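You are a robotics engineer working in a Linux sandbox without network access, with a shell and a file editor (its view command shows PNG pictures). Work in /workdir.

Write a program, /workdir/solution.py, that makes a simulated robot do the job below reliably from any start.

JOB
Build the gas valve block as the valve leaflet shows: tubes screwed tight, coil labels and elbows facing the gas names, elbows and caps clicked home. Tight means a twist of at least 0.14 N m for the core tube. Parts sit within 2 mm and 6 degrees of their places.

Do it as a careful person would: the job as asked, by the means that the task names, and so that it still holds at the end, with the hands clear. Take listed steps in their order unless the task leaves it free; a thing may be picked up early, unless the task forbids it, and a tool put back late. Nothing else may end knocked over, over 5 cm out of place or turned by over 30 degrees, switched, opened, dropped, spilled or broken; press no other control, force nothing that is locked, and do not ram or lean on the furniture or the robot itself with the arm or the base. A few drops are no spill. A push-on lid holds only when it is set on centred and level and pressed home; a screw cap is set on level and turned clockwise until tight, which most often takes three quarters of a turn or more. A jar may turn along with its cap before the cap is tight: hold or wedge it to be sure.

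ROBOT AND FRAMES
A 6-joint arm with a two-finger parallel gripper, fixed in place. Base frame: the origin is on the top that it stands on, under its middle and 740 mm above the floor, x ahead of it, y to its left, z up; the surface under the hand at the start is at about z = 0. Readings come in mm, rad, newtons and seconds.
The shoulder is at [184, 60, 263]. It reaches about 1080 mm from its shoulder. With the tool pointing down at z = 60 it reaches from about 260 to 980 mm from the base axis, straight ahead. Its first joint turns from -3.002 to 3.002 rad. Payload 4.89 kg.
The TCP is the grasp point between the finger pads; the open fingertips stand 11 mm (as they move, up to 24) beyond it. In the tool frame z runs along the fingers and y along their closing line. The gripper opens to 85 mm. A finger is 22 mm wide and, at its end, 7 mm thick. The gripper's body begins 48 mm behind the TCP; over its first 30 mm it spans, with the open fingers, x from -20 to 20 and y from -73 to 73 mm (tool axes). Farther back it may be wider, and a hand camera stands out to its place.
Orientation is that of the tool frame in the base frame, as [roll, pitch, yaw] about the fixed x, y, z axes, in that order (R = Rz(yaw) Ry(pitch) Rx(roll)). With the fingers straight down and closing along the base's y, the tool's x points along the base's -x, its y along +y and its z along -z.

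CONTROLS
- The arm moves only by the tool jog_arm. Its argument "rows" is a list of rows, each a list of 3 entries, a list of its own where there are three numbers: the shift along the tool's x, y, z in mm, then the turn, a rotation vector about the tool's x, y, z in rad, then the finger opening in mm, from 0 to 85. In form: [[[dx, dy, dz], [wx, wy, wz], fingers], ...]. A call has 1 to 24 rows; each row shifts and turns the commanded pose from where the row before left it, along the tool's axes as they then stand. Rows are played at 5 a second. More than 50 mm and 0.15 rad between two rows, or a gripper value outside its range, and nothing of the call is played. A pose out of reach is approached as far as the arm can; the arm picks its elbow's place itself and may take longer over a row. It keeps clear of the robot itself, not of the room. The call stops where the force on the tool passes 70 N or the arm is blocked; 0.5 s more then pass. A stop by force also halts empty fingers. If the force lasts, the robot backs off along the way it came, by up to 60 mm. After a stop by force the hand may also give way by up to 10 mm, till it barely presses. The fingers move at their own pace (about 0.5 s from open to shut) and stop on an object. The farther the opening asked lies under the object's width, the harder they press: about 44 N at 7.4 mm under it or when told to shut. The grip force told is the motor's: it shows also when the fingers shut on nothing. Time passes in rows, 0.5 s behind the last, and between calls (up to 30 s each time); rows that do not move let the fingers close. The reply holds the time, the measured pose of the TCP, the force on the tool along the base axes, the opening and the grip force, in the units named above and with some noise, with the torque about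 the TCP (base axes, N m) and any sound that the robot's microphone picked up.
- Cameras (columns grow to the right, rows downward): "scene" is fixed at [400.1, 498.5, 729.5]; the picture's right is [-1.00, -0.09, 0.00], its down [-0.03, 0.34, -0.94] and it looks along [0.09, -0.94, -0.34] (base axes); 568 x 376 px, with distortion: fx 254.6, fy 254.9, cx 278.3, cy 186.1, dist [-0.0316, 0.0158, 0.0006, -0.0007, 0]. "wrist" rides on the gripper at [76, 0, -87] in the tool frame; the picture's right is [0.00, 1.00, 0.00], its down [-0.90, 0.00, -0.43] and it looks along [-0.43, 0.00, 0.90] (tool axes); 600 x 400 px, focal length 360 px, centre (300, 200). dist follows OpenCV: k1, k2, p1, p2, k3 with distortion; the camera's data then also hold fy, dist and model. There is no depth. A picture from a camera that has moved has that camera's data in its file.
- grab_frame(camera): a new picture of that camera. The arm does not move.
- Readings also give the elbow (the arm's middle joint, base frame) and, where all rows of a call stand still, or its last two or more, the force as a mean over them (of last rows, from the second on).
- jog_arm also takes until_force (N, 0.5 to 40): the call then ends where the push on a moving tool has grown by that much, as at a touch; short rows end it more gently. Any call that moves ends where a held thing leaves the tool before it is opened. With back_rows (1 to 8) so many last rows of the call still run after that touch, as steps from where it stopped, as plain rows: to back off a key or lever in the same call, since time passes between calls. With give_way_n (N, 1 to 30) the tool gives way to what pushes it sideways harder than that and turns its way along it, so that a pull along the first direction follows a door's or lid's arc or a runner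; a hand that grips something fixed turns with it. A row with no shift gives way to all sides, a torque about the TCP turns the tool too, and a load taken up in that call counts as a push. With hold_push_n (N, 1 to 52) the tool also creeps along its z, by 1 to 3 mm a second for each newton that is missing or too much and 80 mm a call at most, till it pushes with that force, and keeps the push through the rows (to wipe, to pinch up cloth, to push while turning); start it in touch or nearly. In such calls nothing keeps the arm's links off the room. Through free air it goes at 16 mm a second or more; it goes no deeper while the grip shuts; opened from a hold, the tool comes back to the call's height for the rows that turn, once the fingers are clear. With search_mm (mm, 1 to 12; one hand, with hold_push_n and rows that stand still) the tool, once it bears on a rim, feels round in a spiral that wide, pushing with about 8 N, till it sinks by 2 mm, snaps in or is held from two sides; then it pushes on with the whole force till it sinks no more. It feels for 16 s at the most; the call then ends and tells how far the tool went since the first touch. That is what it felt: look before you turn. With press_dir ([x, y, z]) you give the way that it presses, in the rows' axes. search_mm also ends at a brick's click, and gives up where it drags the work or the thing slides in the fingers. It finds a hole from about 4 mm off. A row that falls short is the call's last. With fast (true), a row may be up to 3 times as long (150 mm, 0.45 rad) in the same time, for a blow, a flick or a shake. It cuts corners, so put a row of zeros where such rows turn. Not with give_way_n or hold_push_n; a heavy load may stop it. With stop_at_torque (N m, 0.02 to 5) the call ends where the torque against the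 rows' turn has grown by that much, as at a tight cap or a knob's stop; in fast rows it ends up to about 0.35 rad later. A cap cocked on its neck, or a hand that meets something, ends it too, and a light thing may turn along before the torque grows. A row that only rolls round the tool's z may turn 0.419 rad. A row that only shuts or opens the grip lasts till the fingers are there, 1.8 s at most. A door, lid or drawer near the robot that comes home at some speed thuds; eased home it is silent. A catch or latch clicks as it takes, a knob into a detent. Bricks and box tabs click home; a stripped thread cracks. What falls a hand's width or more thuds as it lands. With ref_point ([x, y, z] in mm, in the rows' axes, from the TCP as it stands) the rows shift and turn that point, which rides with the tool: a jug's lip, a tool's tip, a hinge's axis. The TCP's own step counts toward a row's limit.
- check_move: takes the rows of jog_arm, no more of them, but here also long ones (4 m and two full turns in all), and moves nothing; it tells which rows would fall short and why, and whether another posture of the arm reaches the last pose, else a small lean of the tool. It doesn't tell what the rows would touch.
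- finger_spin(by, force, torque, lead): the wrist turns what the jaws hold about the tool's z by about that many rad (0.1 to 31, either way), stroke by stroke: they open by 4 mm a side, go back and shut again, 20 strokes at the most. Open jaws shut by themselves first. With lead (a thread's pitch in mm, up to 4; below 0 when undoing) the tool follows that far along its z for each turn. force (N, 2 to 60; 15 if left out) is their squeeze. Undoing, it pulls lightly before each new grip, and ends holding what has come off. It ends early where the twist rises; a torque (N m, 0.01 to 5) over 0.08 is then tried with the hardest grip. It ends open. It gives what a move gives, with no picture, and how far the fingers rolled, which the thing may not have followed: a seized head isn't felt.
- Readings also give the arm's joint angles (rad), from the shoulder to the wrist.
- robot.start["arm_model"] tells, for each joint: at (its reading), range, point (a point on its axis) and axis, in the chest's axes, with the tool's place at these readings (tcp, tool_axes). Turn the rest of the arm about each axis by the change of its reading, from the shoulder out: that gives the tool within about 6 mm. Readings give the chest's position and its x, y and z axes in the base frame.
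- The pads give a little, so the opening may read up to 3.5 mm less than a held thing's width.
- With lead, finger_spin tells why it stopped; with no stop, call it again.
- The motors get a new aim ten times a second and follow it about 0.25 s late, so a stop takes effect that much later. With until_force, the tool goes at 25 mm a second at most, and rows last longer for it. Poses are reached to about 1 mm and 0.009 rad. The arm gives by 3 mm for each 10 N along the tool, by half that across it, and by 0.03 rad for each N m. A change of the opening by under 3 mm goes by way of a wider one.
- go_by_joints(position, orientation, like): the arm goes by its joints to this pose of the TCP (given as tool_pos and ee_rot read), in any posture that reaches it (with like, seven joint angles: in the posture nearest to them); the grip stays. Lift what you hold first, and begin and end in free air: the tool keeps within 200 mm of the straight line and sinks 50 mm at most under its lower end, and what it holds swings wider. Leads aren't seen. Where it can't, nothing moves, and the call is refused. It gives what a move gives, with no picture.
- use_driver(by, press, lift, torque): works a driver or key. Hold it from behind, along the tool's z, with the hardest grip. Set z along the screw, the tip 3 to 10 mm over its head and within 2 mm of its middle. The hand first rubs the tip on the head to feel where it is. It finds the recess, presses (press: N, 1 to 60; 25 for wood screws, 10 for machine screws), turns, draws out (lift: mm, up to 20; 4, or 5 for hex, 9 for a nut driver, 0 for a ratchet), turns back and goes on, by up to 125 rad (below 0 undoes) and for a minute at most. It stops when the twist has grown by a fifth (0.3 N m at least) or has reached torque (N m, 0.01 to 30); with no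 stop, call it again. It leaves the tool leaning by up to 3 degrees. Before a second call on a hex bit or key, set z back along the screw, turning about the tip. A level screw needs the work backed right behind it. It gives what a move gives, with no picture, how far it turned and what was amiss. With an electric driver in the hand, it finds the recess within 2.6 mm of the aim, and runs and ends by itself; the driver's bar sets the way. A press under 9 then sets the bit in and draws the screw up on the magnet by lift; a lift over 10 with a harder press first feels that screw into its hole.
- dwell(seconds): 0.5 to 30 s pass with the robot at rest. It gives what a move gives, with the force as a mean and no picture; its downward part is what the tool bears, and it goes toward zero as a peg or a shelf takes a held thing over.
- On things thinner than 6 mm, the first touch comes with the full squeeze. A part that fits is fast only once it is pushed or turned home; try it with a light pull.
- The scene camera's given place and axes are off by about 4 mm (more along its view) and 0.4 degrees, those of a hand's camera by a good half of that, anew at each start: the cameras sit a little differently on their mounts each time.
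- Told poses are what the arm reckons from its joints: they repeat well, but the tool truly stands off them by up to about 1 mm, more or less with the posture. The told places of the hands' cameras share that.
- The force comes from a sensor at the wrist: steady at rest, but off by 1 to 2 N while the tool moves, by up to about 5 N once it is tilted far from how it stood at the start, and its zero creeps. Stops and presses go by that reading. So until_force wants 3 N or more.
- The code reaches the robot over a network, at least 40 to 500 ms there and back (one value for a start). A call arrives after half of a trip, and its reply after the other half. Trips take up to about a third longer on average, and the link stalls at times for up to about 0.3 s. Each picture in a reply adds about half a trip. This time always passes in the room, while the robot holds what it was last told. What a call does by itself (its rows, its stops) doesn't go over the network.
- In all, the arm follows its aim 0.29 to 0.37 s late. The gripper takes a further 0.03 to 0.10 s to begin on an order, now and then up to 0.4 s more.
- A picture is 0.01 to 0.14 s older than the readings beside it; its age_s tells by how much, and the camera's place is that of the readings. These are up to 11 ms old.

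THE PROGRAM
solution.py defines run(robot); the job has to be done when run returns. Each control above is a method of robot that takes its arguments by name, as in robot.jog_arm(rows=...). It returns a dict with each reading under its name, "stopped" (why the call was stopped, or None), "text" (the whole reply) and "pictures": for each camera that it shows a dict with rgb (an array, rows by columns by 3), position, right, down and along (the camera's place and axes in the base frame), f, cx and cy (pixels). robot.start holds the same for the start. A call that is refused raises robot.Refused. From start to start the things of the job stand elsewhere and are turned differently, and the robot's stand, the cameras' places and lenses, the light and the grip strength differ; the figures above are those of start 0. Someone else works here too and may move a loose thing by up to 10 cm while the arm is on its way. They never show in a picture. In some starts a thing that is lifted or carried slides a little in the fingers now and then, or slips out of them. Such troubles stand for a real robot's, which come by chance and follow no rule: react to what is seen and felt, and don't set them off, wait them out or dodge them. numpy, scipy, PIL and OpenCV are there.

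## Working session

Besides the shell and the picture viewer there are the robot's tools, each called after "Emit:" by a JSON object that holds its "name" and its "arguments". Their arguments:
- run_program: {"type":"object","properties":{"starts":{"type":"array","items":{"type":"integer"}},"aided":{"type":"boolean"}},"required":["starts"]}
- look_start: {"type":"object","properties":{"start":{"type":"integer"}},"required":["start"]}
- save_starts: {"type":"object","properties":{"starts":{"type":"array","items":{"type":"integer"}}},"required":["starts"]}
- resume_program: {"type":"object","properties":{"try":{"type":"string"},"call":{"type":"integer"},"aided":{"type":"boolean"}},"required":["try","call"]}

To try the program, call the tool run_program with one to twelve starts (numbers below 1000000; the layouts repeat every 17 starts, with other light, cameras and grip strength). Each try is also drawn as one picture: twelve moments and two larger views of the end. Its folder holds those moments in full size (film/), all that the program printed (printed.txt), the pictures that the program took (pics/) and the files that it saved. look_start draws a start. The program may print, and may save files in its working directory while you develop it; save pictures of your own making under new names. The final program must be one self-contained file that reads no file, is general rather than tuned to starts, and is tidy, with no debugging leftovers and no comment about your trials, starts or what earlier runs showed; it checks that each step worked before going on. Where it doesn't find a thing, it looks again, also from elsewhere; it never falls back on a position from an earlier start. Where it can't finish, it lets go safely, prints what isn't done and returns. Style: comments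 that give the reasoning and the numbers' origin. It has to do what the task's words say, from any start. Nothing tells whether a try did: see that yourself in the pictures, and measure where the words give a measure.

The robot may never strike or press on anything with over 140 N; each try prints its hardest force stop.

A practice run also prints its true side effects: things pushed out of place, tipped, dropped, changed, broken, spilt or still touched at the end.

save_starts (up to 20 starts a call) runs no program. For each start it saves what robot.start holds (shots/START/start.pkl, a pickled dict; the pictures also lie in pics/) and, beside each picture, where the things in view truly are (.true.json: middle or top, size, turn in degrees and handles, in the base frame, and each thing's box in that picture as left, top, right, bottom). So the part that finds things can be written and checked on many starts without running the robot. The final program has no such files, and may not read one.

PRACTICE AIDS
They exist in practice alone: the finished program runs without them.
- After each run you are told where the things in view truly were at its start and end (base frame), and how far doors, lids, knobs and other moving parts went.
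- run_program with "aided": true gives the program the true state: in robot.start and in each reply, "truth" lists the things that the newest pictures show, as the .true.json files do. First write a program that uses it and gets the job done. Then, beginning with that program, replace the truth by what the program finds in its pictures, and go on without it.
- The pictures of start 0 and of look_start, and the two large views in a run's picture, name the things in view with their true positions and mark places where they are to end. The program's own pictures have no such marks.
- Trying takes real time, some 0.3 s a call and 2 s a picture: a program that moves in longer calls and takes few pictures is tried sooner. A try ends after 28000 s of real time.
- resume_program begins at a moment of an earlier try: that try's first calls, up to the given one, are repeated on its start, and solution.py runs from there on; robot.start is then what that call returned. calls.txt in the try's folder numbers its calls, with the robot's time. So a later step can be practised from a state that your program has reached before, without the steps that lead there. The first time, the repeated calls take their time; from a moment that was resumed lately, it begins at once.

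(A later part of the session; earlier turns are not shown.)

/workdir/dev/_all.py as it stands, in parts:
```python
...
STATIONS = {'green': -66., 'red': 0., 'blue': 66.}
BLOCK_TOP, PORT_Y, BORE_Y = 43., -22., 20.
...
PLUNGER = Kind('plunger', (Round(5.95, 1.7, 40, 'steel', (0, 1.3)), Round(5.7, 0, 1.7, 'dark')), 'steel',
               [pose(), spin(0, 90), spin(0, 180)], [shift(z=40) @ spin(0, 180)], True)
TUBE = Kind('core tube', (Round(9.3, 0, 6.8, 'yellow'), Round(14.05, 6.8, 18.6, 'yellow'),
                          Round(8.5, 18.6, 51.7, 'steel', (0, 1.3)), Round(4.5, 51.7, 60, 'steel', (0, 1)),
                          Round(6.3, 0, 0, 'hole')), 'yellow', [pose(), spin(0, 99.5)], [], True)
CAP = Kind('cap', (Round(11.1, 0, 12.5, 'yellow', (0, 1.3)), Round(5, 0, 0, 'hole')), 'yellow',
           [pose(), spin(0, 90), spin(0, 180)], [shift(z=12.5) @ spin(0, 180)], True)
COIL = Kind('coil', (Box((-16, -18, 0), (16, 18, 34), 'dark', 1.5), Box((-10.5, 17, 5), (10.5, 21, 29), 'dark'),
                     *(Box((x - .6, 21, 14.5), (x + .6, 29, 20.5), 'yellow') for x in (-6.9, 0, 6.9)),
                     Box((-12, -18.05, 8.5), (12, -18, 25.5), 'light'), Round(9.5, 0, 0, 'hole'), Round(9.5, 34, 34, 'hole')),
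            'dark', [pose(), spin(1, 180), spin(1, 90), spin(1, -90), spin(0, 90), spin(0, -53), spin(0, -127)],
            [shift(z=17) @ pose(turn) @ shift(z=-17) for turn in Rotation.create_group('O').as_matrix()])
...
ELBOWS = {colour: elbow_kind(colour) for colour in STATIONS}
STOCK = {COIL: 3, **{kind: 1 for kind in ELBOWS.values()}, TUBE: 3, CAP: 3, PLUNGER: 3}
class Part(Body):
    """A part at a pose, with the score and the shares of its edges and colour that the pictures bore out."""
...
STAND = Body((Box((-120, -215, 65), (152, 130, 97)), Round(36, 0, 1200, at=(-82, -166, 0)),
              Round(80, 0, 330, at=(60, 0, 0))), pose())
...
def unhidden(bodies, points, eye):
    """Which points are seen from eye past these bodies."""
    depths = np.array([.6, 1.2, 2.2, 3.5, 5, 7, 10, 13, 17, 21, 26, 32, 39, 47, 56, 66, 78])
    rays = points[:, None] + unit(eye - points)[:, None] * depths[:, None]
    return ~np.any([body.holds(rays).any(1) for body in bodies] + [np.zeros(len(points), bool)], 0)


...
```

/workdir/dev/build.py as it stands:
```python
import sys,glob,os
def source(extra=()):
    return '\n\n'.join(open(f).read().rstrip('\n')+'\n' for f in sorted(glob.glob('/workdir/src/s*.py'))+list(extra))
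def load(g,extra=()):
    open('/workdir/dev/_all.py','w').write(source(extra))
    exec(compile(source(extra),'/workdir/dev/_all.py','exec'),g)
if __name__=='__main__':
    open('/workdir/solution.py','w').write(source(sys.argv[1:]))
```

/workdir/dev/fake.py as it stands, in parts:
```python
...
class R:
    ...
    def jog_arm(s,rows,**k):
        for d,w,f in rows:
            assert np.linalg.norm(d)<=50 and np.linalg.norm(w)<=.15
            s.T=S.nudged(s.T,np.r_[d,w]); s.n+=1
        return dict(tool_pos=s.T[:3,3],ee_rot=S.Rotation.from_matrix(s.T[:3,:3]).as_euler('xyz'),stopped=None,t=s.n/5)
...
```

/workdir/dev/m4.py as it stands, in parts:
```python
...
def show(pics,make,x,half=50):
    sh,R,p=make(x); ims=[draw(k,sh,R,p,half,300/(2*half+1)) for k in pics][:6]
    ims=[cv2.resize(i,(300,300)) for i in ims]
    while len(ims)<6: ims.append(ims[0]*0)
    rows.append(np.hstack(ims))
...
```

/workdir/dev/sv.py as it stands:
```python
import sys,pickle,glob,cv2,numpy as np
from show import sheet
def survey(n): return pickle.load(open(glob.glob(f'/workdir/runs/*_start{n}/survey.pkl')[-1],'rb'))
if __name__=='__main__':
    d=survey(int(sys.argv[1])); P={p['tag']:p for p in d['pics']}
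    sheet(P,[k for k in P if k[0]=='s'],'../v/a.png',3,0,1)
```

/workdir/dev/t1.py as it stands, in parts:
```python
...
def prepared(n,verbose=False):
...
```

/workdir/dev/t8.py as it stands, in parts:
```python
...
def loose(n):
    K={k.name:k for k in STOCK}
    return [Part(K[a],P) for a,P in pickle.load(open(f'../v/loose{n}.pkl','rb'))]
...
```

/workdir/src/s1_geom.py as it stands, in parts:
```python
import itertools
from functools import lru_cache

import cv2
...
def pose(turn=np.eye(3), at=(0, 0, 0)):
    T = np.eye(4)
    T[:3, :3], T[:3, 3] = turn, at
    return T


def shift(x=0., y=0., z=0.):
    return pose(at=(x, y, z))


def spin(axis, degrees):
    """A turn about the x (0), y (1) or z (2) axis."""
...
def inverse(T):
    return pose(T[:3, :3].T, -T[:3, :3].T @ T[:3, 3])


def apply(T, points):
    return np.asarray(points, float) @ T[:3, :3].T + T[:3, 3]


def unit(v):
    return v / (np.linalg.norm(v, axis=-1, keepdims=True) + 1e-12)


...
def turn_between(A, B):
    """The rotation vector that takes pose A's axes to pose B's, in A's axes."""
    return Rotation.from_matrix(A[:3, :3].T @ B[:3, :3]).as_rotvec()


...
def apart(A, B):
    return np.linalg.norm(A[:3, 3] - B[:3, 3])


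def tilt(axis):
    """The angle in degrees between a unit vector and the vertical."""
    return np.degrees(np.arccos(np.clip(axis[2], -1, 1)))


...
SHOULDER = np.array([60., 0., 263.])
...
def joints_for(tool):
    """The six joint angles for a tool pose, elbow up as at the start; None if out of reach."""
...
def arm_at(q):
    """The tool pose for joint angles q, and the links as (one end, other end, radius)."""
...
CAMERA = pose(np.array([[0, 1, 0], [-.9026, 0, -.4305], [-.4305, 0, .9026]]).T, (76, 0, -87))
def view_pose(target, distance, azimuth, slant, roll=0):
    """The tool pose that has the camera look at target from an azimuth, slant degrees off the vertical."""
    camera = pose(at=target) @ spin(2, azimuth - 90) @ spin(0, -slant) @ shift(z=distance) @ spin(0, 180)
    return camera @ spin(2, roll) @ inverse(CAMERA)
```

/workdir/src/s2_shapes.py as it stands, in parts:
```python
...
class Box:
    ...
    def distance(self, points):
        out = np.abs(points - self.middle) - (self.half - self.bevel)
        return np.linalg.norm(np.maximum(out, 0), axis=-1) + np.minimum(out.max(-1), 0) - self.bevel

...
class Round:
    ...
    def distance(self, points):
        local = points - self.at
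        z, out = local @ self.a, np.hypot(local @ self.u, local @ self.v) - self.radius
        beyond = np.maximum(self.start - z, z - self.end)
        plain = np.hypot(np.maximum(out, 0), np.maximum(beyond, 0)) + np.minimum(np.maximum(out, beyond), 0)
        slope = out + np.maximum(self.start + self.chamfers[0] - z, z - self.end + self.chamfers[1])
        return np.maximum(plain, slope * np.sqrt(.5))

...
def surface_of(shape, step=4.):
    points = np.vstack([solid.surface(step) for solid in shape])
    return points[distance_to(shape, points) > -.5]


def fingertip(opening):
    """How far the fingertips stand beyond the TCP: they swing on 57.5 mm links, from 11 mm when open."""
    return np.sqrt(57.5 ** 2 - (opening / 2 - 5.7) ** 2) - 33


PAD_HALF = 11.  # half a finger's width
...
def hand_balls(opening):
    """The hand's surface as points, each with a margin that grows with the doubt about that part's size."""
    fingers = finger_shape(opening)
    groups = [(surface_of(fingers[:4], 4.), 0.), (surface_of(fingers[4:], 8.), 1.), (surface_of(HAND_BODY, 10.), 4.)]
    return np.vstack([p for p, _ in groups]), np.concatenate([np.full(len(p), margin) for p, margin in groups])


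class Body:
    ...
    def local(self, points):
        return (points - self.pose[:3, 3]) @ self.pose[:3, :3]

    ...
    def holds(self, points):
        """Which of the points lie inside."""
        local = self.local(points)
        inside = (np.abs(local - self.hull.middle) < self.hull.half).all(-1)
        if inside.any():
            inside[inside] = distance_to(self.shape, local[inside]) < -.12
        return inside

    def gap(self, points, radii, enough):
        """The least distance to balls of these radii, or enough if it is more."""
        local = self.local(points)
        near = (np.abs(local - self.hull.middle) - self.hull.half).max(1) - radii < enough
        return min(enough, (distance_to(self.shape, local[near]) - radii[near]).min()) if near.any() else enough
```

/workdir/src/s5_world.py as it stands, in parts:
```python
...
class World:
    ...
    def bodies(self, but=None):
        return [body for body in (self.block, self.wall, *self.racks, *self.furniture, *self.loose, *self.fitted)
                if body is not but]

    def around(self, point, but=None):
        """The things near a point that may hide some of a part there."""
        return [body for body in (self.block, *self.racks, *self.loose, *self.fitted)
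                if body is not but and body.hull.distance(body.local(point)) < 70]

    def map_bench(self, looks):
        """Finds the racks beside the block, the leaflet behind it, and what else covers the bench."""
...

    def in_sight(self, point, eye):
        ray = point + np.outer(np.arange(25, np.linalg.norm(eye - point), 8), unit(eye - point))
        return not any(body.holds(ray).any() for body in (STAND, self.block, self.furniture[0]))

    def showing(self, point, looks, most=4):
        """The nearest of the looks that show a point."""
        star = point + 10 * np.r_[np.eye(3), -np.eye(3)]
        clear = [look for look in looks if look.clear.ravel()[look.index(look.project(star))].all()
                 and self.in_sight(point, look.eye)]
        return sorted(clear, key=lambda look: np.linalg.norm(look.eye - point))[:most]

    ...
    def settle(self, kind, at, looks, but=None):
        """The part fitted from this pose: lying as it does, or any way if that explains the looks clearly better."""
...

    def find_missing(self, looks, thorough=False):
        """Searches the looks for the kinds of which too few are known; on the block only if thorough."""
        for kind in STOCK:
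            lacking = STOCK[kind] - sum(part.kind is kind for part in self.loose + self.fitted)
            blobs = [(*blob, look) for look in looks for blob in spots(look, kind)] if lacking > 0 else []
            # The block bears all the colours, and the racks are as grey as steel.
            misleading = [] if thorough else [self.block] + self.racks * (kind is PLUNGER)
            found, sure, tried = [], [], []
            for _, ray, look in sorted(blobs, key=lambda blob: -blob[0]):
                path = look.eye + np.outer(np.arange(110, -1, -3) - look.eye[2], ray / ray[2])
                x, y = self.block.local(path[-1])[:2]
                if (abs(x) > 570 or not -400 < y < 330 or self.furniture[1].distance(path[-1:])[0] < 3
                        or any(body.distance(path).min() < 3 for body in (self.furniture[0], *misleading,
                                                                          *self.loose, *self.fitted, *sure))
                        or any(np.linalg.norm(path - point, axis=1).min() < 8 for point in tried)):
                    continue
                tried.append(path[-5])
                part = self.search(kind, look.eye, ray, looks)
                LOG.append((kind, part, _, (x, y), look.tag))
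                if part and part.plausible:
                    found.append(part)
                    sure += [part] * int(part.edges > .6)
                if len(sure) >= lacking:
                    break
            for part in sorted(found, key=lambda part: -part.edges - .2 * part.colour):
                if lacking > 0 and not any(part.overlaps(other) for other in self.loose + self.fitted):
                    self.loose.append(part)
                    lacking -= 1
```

```bash
cd /workdir && sed -i 's/\bPlan\b/Ground/g' src/s2_shapes.py src/s5_world.py && python - <<'E'
s=open('/workdir/src/s1_geom.py').read()
s=s.replace("import itertools\n","import itertools\nfrom collections import namedtuple\n")
open('/workdir/src/s1_geom.py','w').write(s)
s=open('/workdir/src/s5_world.py').read()
s=s.replace("                LOG.append((kind, part, _, (x, y), look.tag))\n","")
s=s.replace('''    def in_sight(self, point, eye):
        ray = point + np.outer(np.arange(25, np.linalg.norm(eye - point), 8), unit(eye - point))
        return not any(body.holds(ray).any() for body in (STAND, self.block, self.furniture[0]))
''','''    def in_sight(self, point, eye):
        ray = point + np.outer(np.arange(25, np.linalg.norm(eye - point), 8), unit(eye - point))
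        return not any(body.holds(ray).any() for body in (STAND, self.block, self.furniture[0]))
''')
s=s.replace('''    def find_missing(''','''    def recheck(self, looks):
        """Refits the loose parts that the looks show. Those no longer there are forgotten and returned."""
        gone = []
        for part in list(self.loose):
            views = [look for look in self.showing(part.middle, looks)
                     if unhidden(self.around(part.middle, part), part.middle[None], look.eye)[0]]
            seen = self.settle(part.kind, part.pose, views, part) if views else part
            if seen.plausible and apart(seen.pose, part.pose) < 6:
                part.pose = seen.pose
            else:
                self.loose.remove(part)
                gone.append(part)
        return gone

    def lacking(self, kind):
        return STOCK[kind] - sum(part.kind is kind for part in self.loose + self.fitted)

    def find_missing(''')
s=s.replace("lacking = STOCK[kind] - sum(part.kind is kind for part in self.loose + self.fitted)\n            blobs","lacking = self.lacking(kind)\n            blobs")
open('/workdir/src/s5_world.py','w').write(s)
E
cat > src/s6_plan.py <<'E'
# ---------------------------------------------------------------------------------------------
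# Keeping clear, and planning ways, views and grips
# ---------------------------------------------------------------------------------------------

FAR = 20.  # mm: gaps are not told apart beyond this


def segment_distance(points, a, b):
    along = np.clip((points - a) @ (b - a) / ((b - a) @ (b - a)), 0, 1)
    return np.linalg.norm(points - a - along[:, None] * (b - a), axis=1)


def clear_of_itself(links, arm, radii, hand):
    """The distances are the least at which check_move lets a move pass, and a little more."""
    plate, mast, column = STAND.shape
    wrist, upper_arm, forearm = arm[24:], links[0][:2], links[2][:2]
    return min((mast.distance(arm) - radii).min() - 3, plate.distance(wrist).min() - 76,
               column.distance(wrist).min() - 72, column.distance(hand).min() - 36,
               segment_distance(wrist, *upper_arm).min() - 128, segment_distance(hand, *upper_arm).min() - 95,
               segment_distance(hand, *forearm).min() - 62) > 0


def gaps(bodies, tool, opening, held=None):
    """How far arm, hand and held part stay from the bench, the robot's foot and each body; None if out of reach."""
    q = joints_for(tool)
    if q is None:
        return None
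    links = arm_at(q)[1]
    arm = np.vstack([a + np.outer(np.arange(8) / 7, b - a) for a, b, _ in links])
    radii = np.repeat([radius for _, _, radius in links], 8)
    hand, margins = hand_balls(int(np.ceil(opening)))
    hand = apply(tool, hand)
    if not clear_of_itself(links, arm, radii, hand[::5]):
        return None
    load = apply(tool @ held.pose, surface_of(held.shape)) if held else np.zeros((0, 3))
    points, radii = np.vstack([hand, load, arm]), np.r_[margins, np.zeros(len(load)), radii]
    bottoms = points[:, 2] - radii
    low = bottoms < 105 + FAR
    low_points, low_radii = points[low], radii[low]
    found = [min(FAR, bottoms.min()), STAND.gap(points[:-len(arm)], radii[:-len(arm)], FAR)]
    for body in bodies:
        if body.hull.high[2] > 105:
            found.append(body.gap(points, radii, FAR))
        else:
            near = low.any() and body.hull.distance(body.local(tool[:3, 3])) < 300
            found.append(body.gap(low_points, low_radii, FAR) if near else FAR)
    return np.array(found)


def clearance(bodies, tool, opening, held=None):
    found = gaps(bodies, tool, opening, held)
    return -np.inf if found is None else found.min()


def crowding(bodies, stages):
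    """A cost that grows as the stages (tool, opening, held) come close to anything; infinite under 1 mm."""
    least = FAR
    for stage in stages:
        found = gaps(bodies, *stage)
        if found is None or found.min() < 1:
            return np.inf
        least = np.minimum(least, found)
    return (4 / least - 4 / FAR).sum()


def line(start, goal, step=45., turn=.14):
    """Poses along the straight way, close enough together for the rows of jog_arm."""
    whole = turn_between(start, goal)
    count = int(np.ceil(max(1, apart(start, goal) / step, np.linalg.norm(whole) / turn)))
    return [pose(start[:3, :3] @ Rotation.from_rotvec(whole * share).as_matrix(),
                 start[:3, 3] + (goal - start)[:3, 3] * share) for share in np.arange(1, count + 1) / count]


def joint_path(stops):
    """Poses that join the stops by even turns of the joints, three to a row; None if one is out of reach."""
    joints = [joints_for(stop) for stop in stops]
    if any(q is None for q in joints):
        return None
    path = []
    for a, b in zip(joints, joints[1:]):
        probe = [arm_at(a + (b - a) * k / 8)[0] for k in range(9)]
        rows = 8 * max(max(apart(u, v) / 46, np.linalg.norm(turn_between(u, v)) / .138) for u, v in zip(probe, probe[1:]))
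        count = 3 * int(np.ceil(rows))
        path += [arm_at(a + (b - a) * (k + 1) / count)[0] for k in range(count)]
    return path


def lifted(tool, height, back=0):
    """The pose drawn back along the fingers and raised to a height, nearer in or farther out if need be."""
    for pull in (0, 60, 120, 200, 300, -60, -120):
        raised = tool @ shift(z=-back)
        raised[2, 3] = max(height, raised[2, 3])
        raised[:2, 3] -= pull * unit(tool[:2, 3] - SHOULDER[:2])
        if joints_for(raised) is not None:
            return raised
    return tool


def routes(bodies, start, goal, opening, held=None):
    """Clear ways between two poses, the lowest first: a part that slips out then falls least."""
    ends = [(end, min(15, clearance(bodies, end, opening, held)) - 1.5) for end in (start, goal)]
    vias = [[]] + [[lifted(start, height, first), lifted(goal, height, last)]
                   for first, last in ((0, 0), (0, 80), (80, 0), (80, 80)) for height in (110, 150, 210, 330, 450)]
    for via in vias:
        path = joint_path([start, *via, goal])
        # The arm lags and cuts corners, so it gets 15 mm of room, less only close to a tight end.
        if path is not None and all(
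                clearance(bodies, tool, opening, held) >= min(15, *(max(gap, -3) + .15 * apart(tool, end) for end, gap in ends))
                for tool in path[2::3] + path[::3] + path[1::3]):
            yield path[2::3] or [goal]


def views(world, target, distance, azimuth, slant, start):
    """Tool poses that show a point about as asked (azimuth in the block's frame), the best first."""
    frame, now, options = pose(world.block.pose[:3, :3], target), joints_for(start), []
    for turn, lean, roll in itertools.product((0, 25, -25, 55, -55, 90, -90, 135, -135, 180),
                                              {slant, 0, 12, 25, 40, 55}, (0, 45, -45, 90, -90, 180)):
        tool = frame @ view_pose((0, 0, 0), distance, azimuth + turn, lean, roll)
        q = joints_for(tool)
        if q is not None:
            # Looking straight down, it matters only that the picture's long side lies along the bench.
            askew = abs(turn) / 30 + abs(roll) / 90 if slant else abs(np.sin(np.radians(turn + roll))) / 2
            options.append((askew + abs(lean - slant) / 12 + (0 if now is None else .3 * np.abs(q - now).max()), tool))
    for _, tool in sorted(options, key=lambda option: option[0]):
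        if world.in_sight(target, (tool @ CAMERA)[:3, 3]) and clearance(world.bodies(), tool, 85) >= FAR:
            yield tool


def faces(left, right, low, high):
    """Points at which both pads can bear, in the plane between them."""
    return np.array([(x, 0, z) for x in np.arange(left, right + .1, 2) for z in np.arange(low, high + .1, 1.)])


def holds_on(kind):
    """Where a part can be pinched: a frame whose y is the closing line, the width, the bearing points and a cost."""
    if kind is PLUNGER:
        return [(pose(), 11.9, faces(0, 0, 2, 38), 0)]
    if kind is TUBE:
        return [(pose(), 17, faces(0, 0, 19, 50), 0), (pose(), 28.1, faces(0, 0, 7, 18), 0)]
    if kind is CAP:
        return [(pose(), 22.2, faces(0, 0, 0, 11), 0)]
    if kind is COIL:
        ends = faces(-14, 14, -16, 16)
        return [(spin(2, 90), 32, faces(-16, 16, 2, 32), 0), (shift(y=1.5), 39, faces(-10, 10, 6, 28), 1),
                (shift(z=17) @ spin(0, 90), 34, ends[np.linalg.norm(ends, axis=1) > 10], 1)]
    hose_end = faces(-6, 6, -6, 6)
    return [(spin(2, 90), 16, faces(-7, 7, -9, 7), 0),
            (shift(y=-8.25), 32.5, hose_end[np.linalg.norm(hose_end, axis=1) < 7.3], 1)]


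@lru_cache(None)
def grips_on(kind):
    """All grips on a part, as arrays: the tool's pose in the part's frame, the width, a cost, a number
    shared by grips that differ only by a shift, and the fingertips' corners."""
    rows = []
    for group, ((frame, width, bearing, extra), angle) in enumerate(itertools.product(holds_on(kind), range(0, 360, 15))):
        axes = frame @ spin(1, angle)
        bearing, skin = bearing @ spin(1, angle)[:3, :3], apply(inverse(axes), surface_of(kind.shape, 2.))
        wider, middle = skin[np.abs(skin[:, 1]) > width / 2 + .4], skin.mean(0)
        for x in np.arange(-40, 41, 2.):
            inside, blocking = bearing[np.abs(bearing[:, 0] - x) < 10], wider[np.abs(wider[:, 0] - x) < PAD_HALF + 2]
            for depth in np.arange(inside[:, 2].min() + 3, inside[:, 2].max() + 6, 1.5) if len(inside) else ():
                pinched = inside[(inside[:, 2] < depth - .5) & (inside[:, 2] > depth - 34)]
                # Only friction keeps the part from turning between the pads, so the spread of the points counts.
                spread = np.sqrt(pinched.var(0).sum()) if len(pinched) else 0
                if spread < 2 or (blocking[:, 2] < depth + 2).any():
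                    continue
                centre = pinched.mean(0)
                cost = extra + 10 / spread + .15 * abs(centre[0] - x) + .03 * np.linalg.norm(centre - middle)
                for flip in (0,) if kind.is_round else (0, 1):
                    tool = axes @ shift(x, 0, depth - fingertip(width)) @ spin(2, 180 * flip)
                    rows.append((tool, width, cost, 2 * group + flip))
    tools, widths, costs, groups = map(np.array, zip(*rows))
    corners = np.stack([np.c_[np.full(len(rows), x * PAD_HALF), y * (widths / 2 + 12), fingertip(widths), np.ones(len(rows))]
                        for x in (-1, 1) for y in (-1, 1)], 1)
    return tools, widths, costs, groups, corners @ tools.transpose(0, 2, 1)


# Where a part is to go: the poses that would do, the level under the fingers, and how far above its place it
# first meets what it goes into.
Target = namedtuple('Target', 'poses floor entry')
# A way to take a part there: the tool at the pick, the part's width, the opening before, the way out, the part's goal.
Move = namedtuple('Move', 'cost tool width opening way_out goal')
HOVER = 60.  # mm back from a pick, where the part is in the middle of the picture
LET_GO = 8.  # mm that the fingers open to release


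def turned_copies(kind, at):
    return [at @ spin(2, angle) for angle in range(0, 360, 15)] if kind.is_round else [at]


def pick_option(world, part, tool, width):
    """The cost of this pick, the opening for it and the way out with the part."""
    others, held = world.bodies(part), Part(part.kind, inverse(tool) @ part.pose)
    cost, opening = min((extra + crowding(others, [(tool, width)] + [(tool @ shift(z=-back), width + spare)
                                                                     for back in (0, 14, 30, 45, HOVER)]), width + spare)
                        for spare, extra in ((16, 0), (8, 1.5)))
    if cost < np.inf and clearance([part], tool, opening) > 1:
        # Straight up; or, under the robot's plate, a little up and then out sideways.
        aside = shift(*-70 * unit(tool[:3, 2] * [1, 1, 0]), )
        for way in ([shift(z=30), shift(z=55)], [shift(z=14), shift(z=14) @ aside]):
            stages = [step @ tool for step in way]
            if (crowding(others, [(stage, width) for stage in stages]) < np.inf
                    and all(clearance([], stage, width, held) > 3 for stage in line(*stages, 12))
                    and clearance(others, stages[-1], width, held) > 2):
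                return cost, opening, way
    return np.inf, None, None


def place_cost(bodies, tool, width, entry):
    return crowding(bodies, [(tool, width + LET_GO), *((shift(z=up) @ tool, width) for up in (0, entry / 2, entry + 15)),
                             *((tool @ shift(z=-back), width + LET_GO) for back in (20, 40, HOVER))])


def plan_moves(world, part, target, start):
    """Ways to take a part to the target in one grip, the best first."""
    tools, widths, costs, groups, corners = grips_on(part.kind)
    sides = [turned_copies(part.kind, part.pose), target.poses]
    floors = [max(min(world.floors(part.middle)), apply(part.pose, part.kind.skin)[:, 2].min()), target.floor]
    leans, bounds = [], []
    for poses, floor in zip(sides, floors):
        ups = np.array(poses)[:, 2]
        lean = np.degrees(np.arccos(np.clip(-ups[:, :3] @ tools[:, :3, 2].T, -1, 1)))
        height = (corners @ ups.T).min(1).T - floor
        leans.append(np.where((lean < 70) & (height > 1.3), (lean / 32) ** 2, np.inf))
        bounds.append(leans[-1] + 4 / height.clip(1, FAR) - 4 / FAR)
    least = costs + bounds[0].min(0) + bounds[1].min(0)
    # Of grips that differ only by a shift, the best and two that reach less deep are enough.
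    chosen, depths = [], {}
    for k in np.argsort(least)[:np.isfinite(least).sum()]:
        depth, before = tools[k, :3, 3] @ tools[k, :3, 2], depths.setdefault(groups[k], [])
        if len(before) < 3 and all(depth < other - 1.4 for other in before):
            before.append(depth)
            chosen.append(k)
    moves, now, others = [], joints_for(start), world.bodies(part)

    def best(side, k, near, rate_tool):
        """The cheapest turn of a grip at the pick or at the target, with a small cost for turning the wrist."""
        options = [(v, joints_for(sides[side][v] @ tools[k])) for v in np.nonzero(np.isfinite(leans[side][:, k]))[0]]
        options = [(0 if near is None else .2 * abs(q[5] - near[5]), v) for v, q in options if q is not None]
        found = (np.inf, None)
        for turning, v in sorted(options):
            if bounds[side][v, k] + turning < found[0] - .2:
                cost, *details = rate_tool(sides[side][v] @ tools[k])
                found = min(found, (cost + leans[side][v, k] + turning, v, *details), key=lambda option: option[0])
        return found

    for k in chosen:
        if len(moves) > 2 and least[k] > moves[0].cost - .5:
            break
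        pick_cost, v, *details = best(0, k, now, lambda tool: pick_option(world, part, tool, widths[k]))
        if pick_cost < np.inf:
            tool = sides[0][v] @ tools[k]
            cost, v = best(1, k, joints_for(tool), lambda at: (place_cost(others, at, widths[k], target.entry),))
            if cost < np.inf:
                goal = sides[1][v] @ inverse(sides[0][0]) @ part.pose @ inverse(part.pose) @ tool
                moves.append(Move(costs[k] + pick_cost + cost, tool, widths[k], *details, sides[1][v] @ tools[k]))
                moves.sort(key=lambda move: move.cost)
    return moves


# For each kind: how far back from the block's middle it goes, its height there, the level under the
# fingers, and the height at which it first meets what it goes into.
SEATS = {PLUNGER: (BORE_Y, 27, BLOCK_TOP, 43), TUBE: (BORE_Y, 40, BLOCK_TOP, 67), COIL: (BORE_Y, 55, 61, 97),
         CAP: (BORE_Y, 89.5, 89, 97), **{kind: (PORT_Y, 53, BLOCK_TOP, 66) for kind in ELBOWS.values()}}


def seat_for(world, kind, station):
    y, z, floor, meets = SEATS[kind]
    return Target(turned_copies(kind, world.block.pose @ shift(STATIONS[station], y, z)), floor, meets - z)
E
python - <<'E'
s=open('/workdir/src/s6_plan.py').read()
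s=s.replace("                goal = sides[1][v] @ inverse(sides[0][0]) @ part.pose @ inverse(part.pose) @ tool\n","")
s=s.replace("the way out, the part's goal.\nMove = namedtuple('Move', 'cost tool width opening way_out goal')","the shifts of the way out,\n# and the tool at the target.\nMove = namedtuple('Move', 'cost pick width opening way_out place')")
s=s.replace("[1, 1, 0]), )","[1, 1, 0]))")
open('/workdir/src/s6_plan.py','w').write(s)
E
cat > dev/t10.py <<'E'
from t1 import *
np.set_printoptions(legacy='1.25')
def world_of(n):
    import os
    B,L,T=prepared(n); w=World(B); w.map_bench(L)
    K={k.name:k for k in STOCK}
    w.loose=[Part(K[a],P,1,1,1) for a,P in pickle.load(open(f'../v/loose{n}.pkl','rb'))]
    if n==108: w.loose.append(Part(PLUNGER,shift(154.5,-160),1,1,1))
    return w
if __name__=='__main__':
  for n in map(int,sys.argv[1:]):
    w=world_of(n); now=w.block.pose@view_pose((0,0,43),300,-90,25); out=[]; t0=time.time()
    for kinds in ([PLUNGER]*3,[TUBE]*3,list(ELBOWS.values()),[COIL]*3,[CAP]*3):
        for kind,st in zip(kinds,STATIONS):
            t=time.time(); seat=seat_for(w,kind,st)
            opts=[(plan_moves(w,p,seat,now),p) for p in w.loose if p.kind is kind]
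            ok=[o for o in opts if o[0]]
            if not ok:
                p=opts[0][1]; out.append(f'\n   NONE {kind.name} tilt {tilt(p.pose[:3,2]):.0f} {p.middle.round()} {apply(inverse(w.block.pose),p.middle).round()}\n')
            else:
                ms,p=min(ok,key=lambda o:o[0][0].cost); m=ms[0]
                r1=next(routes(w.bodies(),now,m.pick@shift(z=-HOVER),m.opening),None)
                held=Part(kind,inverse(m.pick)@p.pose); now=shift(z=seat.entry+15)@m.place
                r2=next(routes(w.bodies(p),m.way_out[-1]@m.pick,now,m.width,held),None); now=m.place@shift(z=-HOVER)
                out.append(f"{kind.name[:4]} {m.cost:.1f} w{m.width:.0f}+{m.opening-m.width:.0f} l{tilt(-m.pick[:3,2]):.0f}/{tilt(-m.place[:3,2]):.0f}{' aside' if m.way_out[0][2,3]<20 else ''}{'' if r1 else ' NOROUTE1'}{'' if r2 else ' NOROUTE2'} |")
            w.loose.remove(p); w.fitted.append(Part(kind,seat.poses[0]@shift(z=-3*(kind is TUBE))))
    print(n,round(time.time()-t0),'s',*out,flush=True)
E
cd dev && export OMP_NUM_THREADS=1 && (python t10.py 102 103 > /tmp/a.txt & python t10.py 108 > /tmp/b.txt; wait; cat /tmp/a.txt /tmp/b.txt)
```

```text
102 27 s plun 3.1 w12+16 l0/0 | plun 3.1 w12+16 l0/0 | plun 3.3 w12+16 l0/0 | core 3.1 w17+16 l0/0 | core 3.5 w17+16 l0/0 | core 11.2 w17+16 l40/60 | 
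   NONE green elbow tilt 90 [ 672. -437.    8.] [-173.  148.    8.]
 
   NONE red elbow tilt 37 [ 860. -174.   10.] [-361. -115.   10.]
 
   NONE blue elbow tilt 90 [672. -71.   8.] [-172. -219.    8.]
 coil 2.4 w32+16 l0/0 | coil 3.1 w32+16 l0/0 | coil 4.9 w32+16 l30/30 | cap 7.3 w22+16 l0/0 | cap 7.4 w22+16 l0/0 | cap 7.8 w22+16 l0/0 |
103 24 s plun 3.1 w12+16 l0/0 | plun 3.2 w12+16 l0/0 | plun 3.8 w12+16 l15/15 | core 3.1 w17+16 l0/0 | core 3.2 w17+16 l0/0 | core 3.3 w17+16 l0/0 | 
   NONE green elbow tilt 90 [425. 945.   8.] [-394.  138.    8.]
 
   NONE red elbow tilt 90 [447. 735.   8.] [-184.  159.    8.]
 blue 4.5 w16+16 l37/0 | coil 2.8 w32+16 l0/0 | coil 3.1 w32+16 l0/0 | coil 3.0 w32+16 l0/0 | cap 7.3 w22+16 l0/0 | cap 7.5 w22+16 l0/0 | cap 9.0 w22+16 l15/15 |
108 31 s plun 3.3 w12+16 l0/0 | 
   NONE plunger tilt 0 [ 156. -203.   20.] [-197. -131.   20.]
 
   NONE plunger tilt 0 [ 154. -160.   20.] [-240. -133.   20.]
 core 3.1 w17+16 l0/0 | core 3.3 w17+16 l0/0 | core 3.3 w17+16 l0/0 | 
   NONE green elbow tilt 90 [ 141. -346.    8.] [ -54. -146.    8.]
 
   NONE red elbow tilt 90 [ 164. -245.    8.] [-155. -123.    8.]
 
   NONE blue elbow tilt 90 [365. -65.  16.] [-335.   78.   16.]
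 coil 2.5 w32+16 l0/0 | coil 2.5 w32+16 l0/0 | coil 3.0 w32+16 l0/0 | cap 7.3 w22+16 l0/0 | cap 7.8 w22+16 l0/0 | cap 7.7 w22+16 l0/0 |
```

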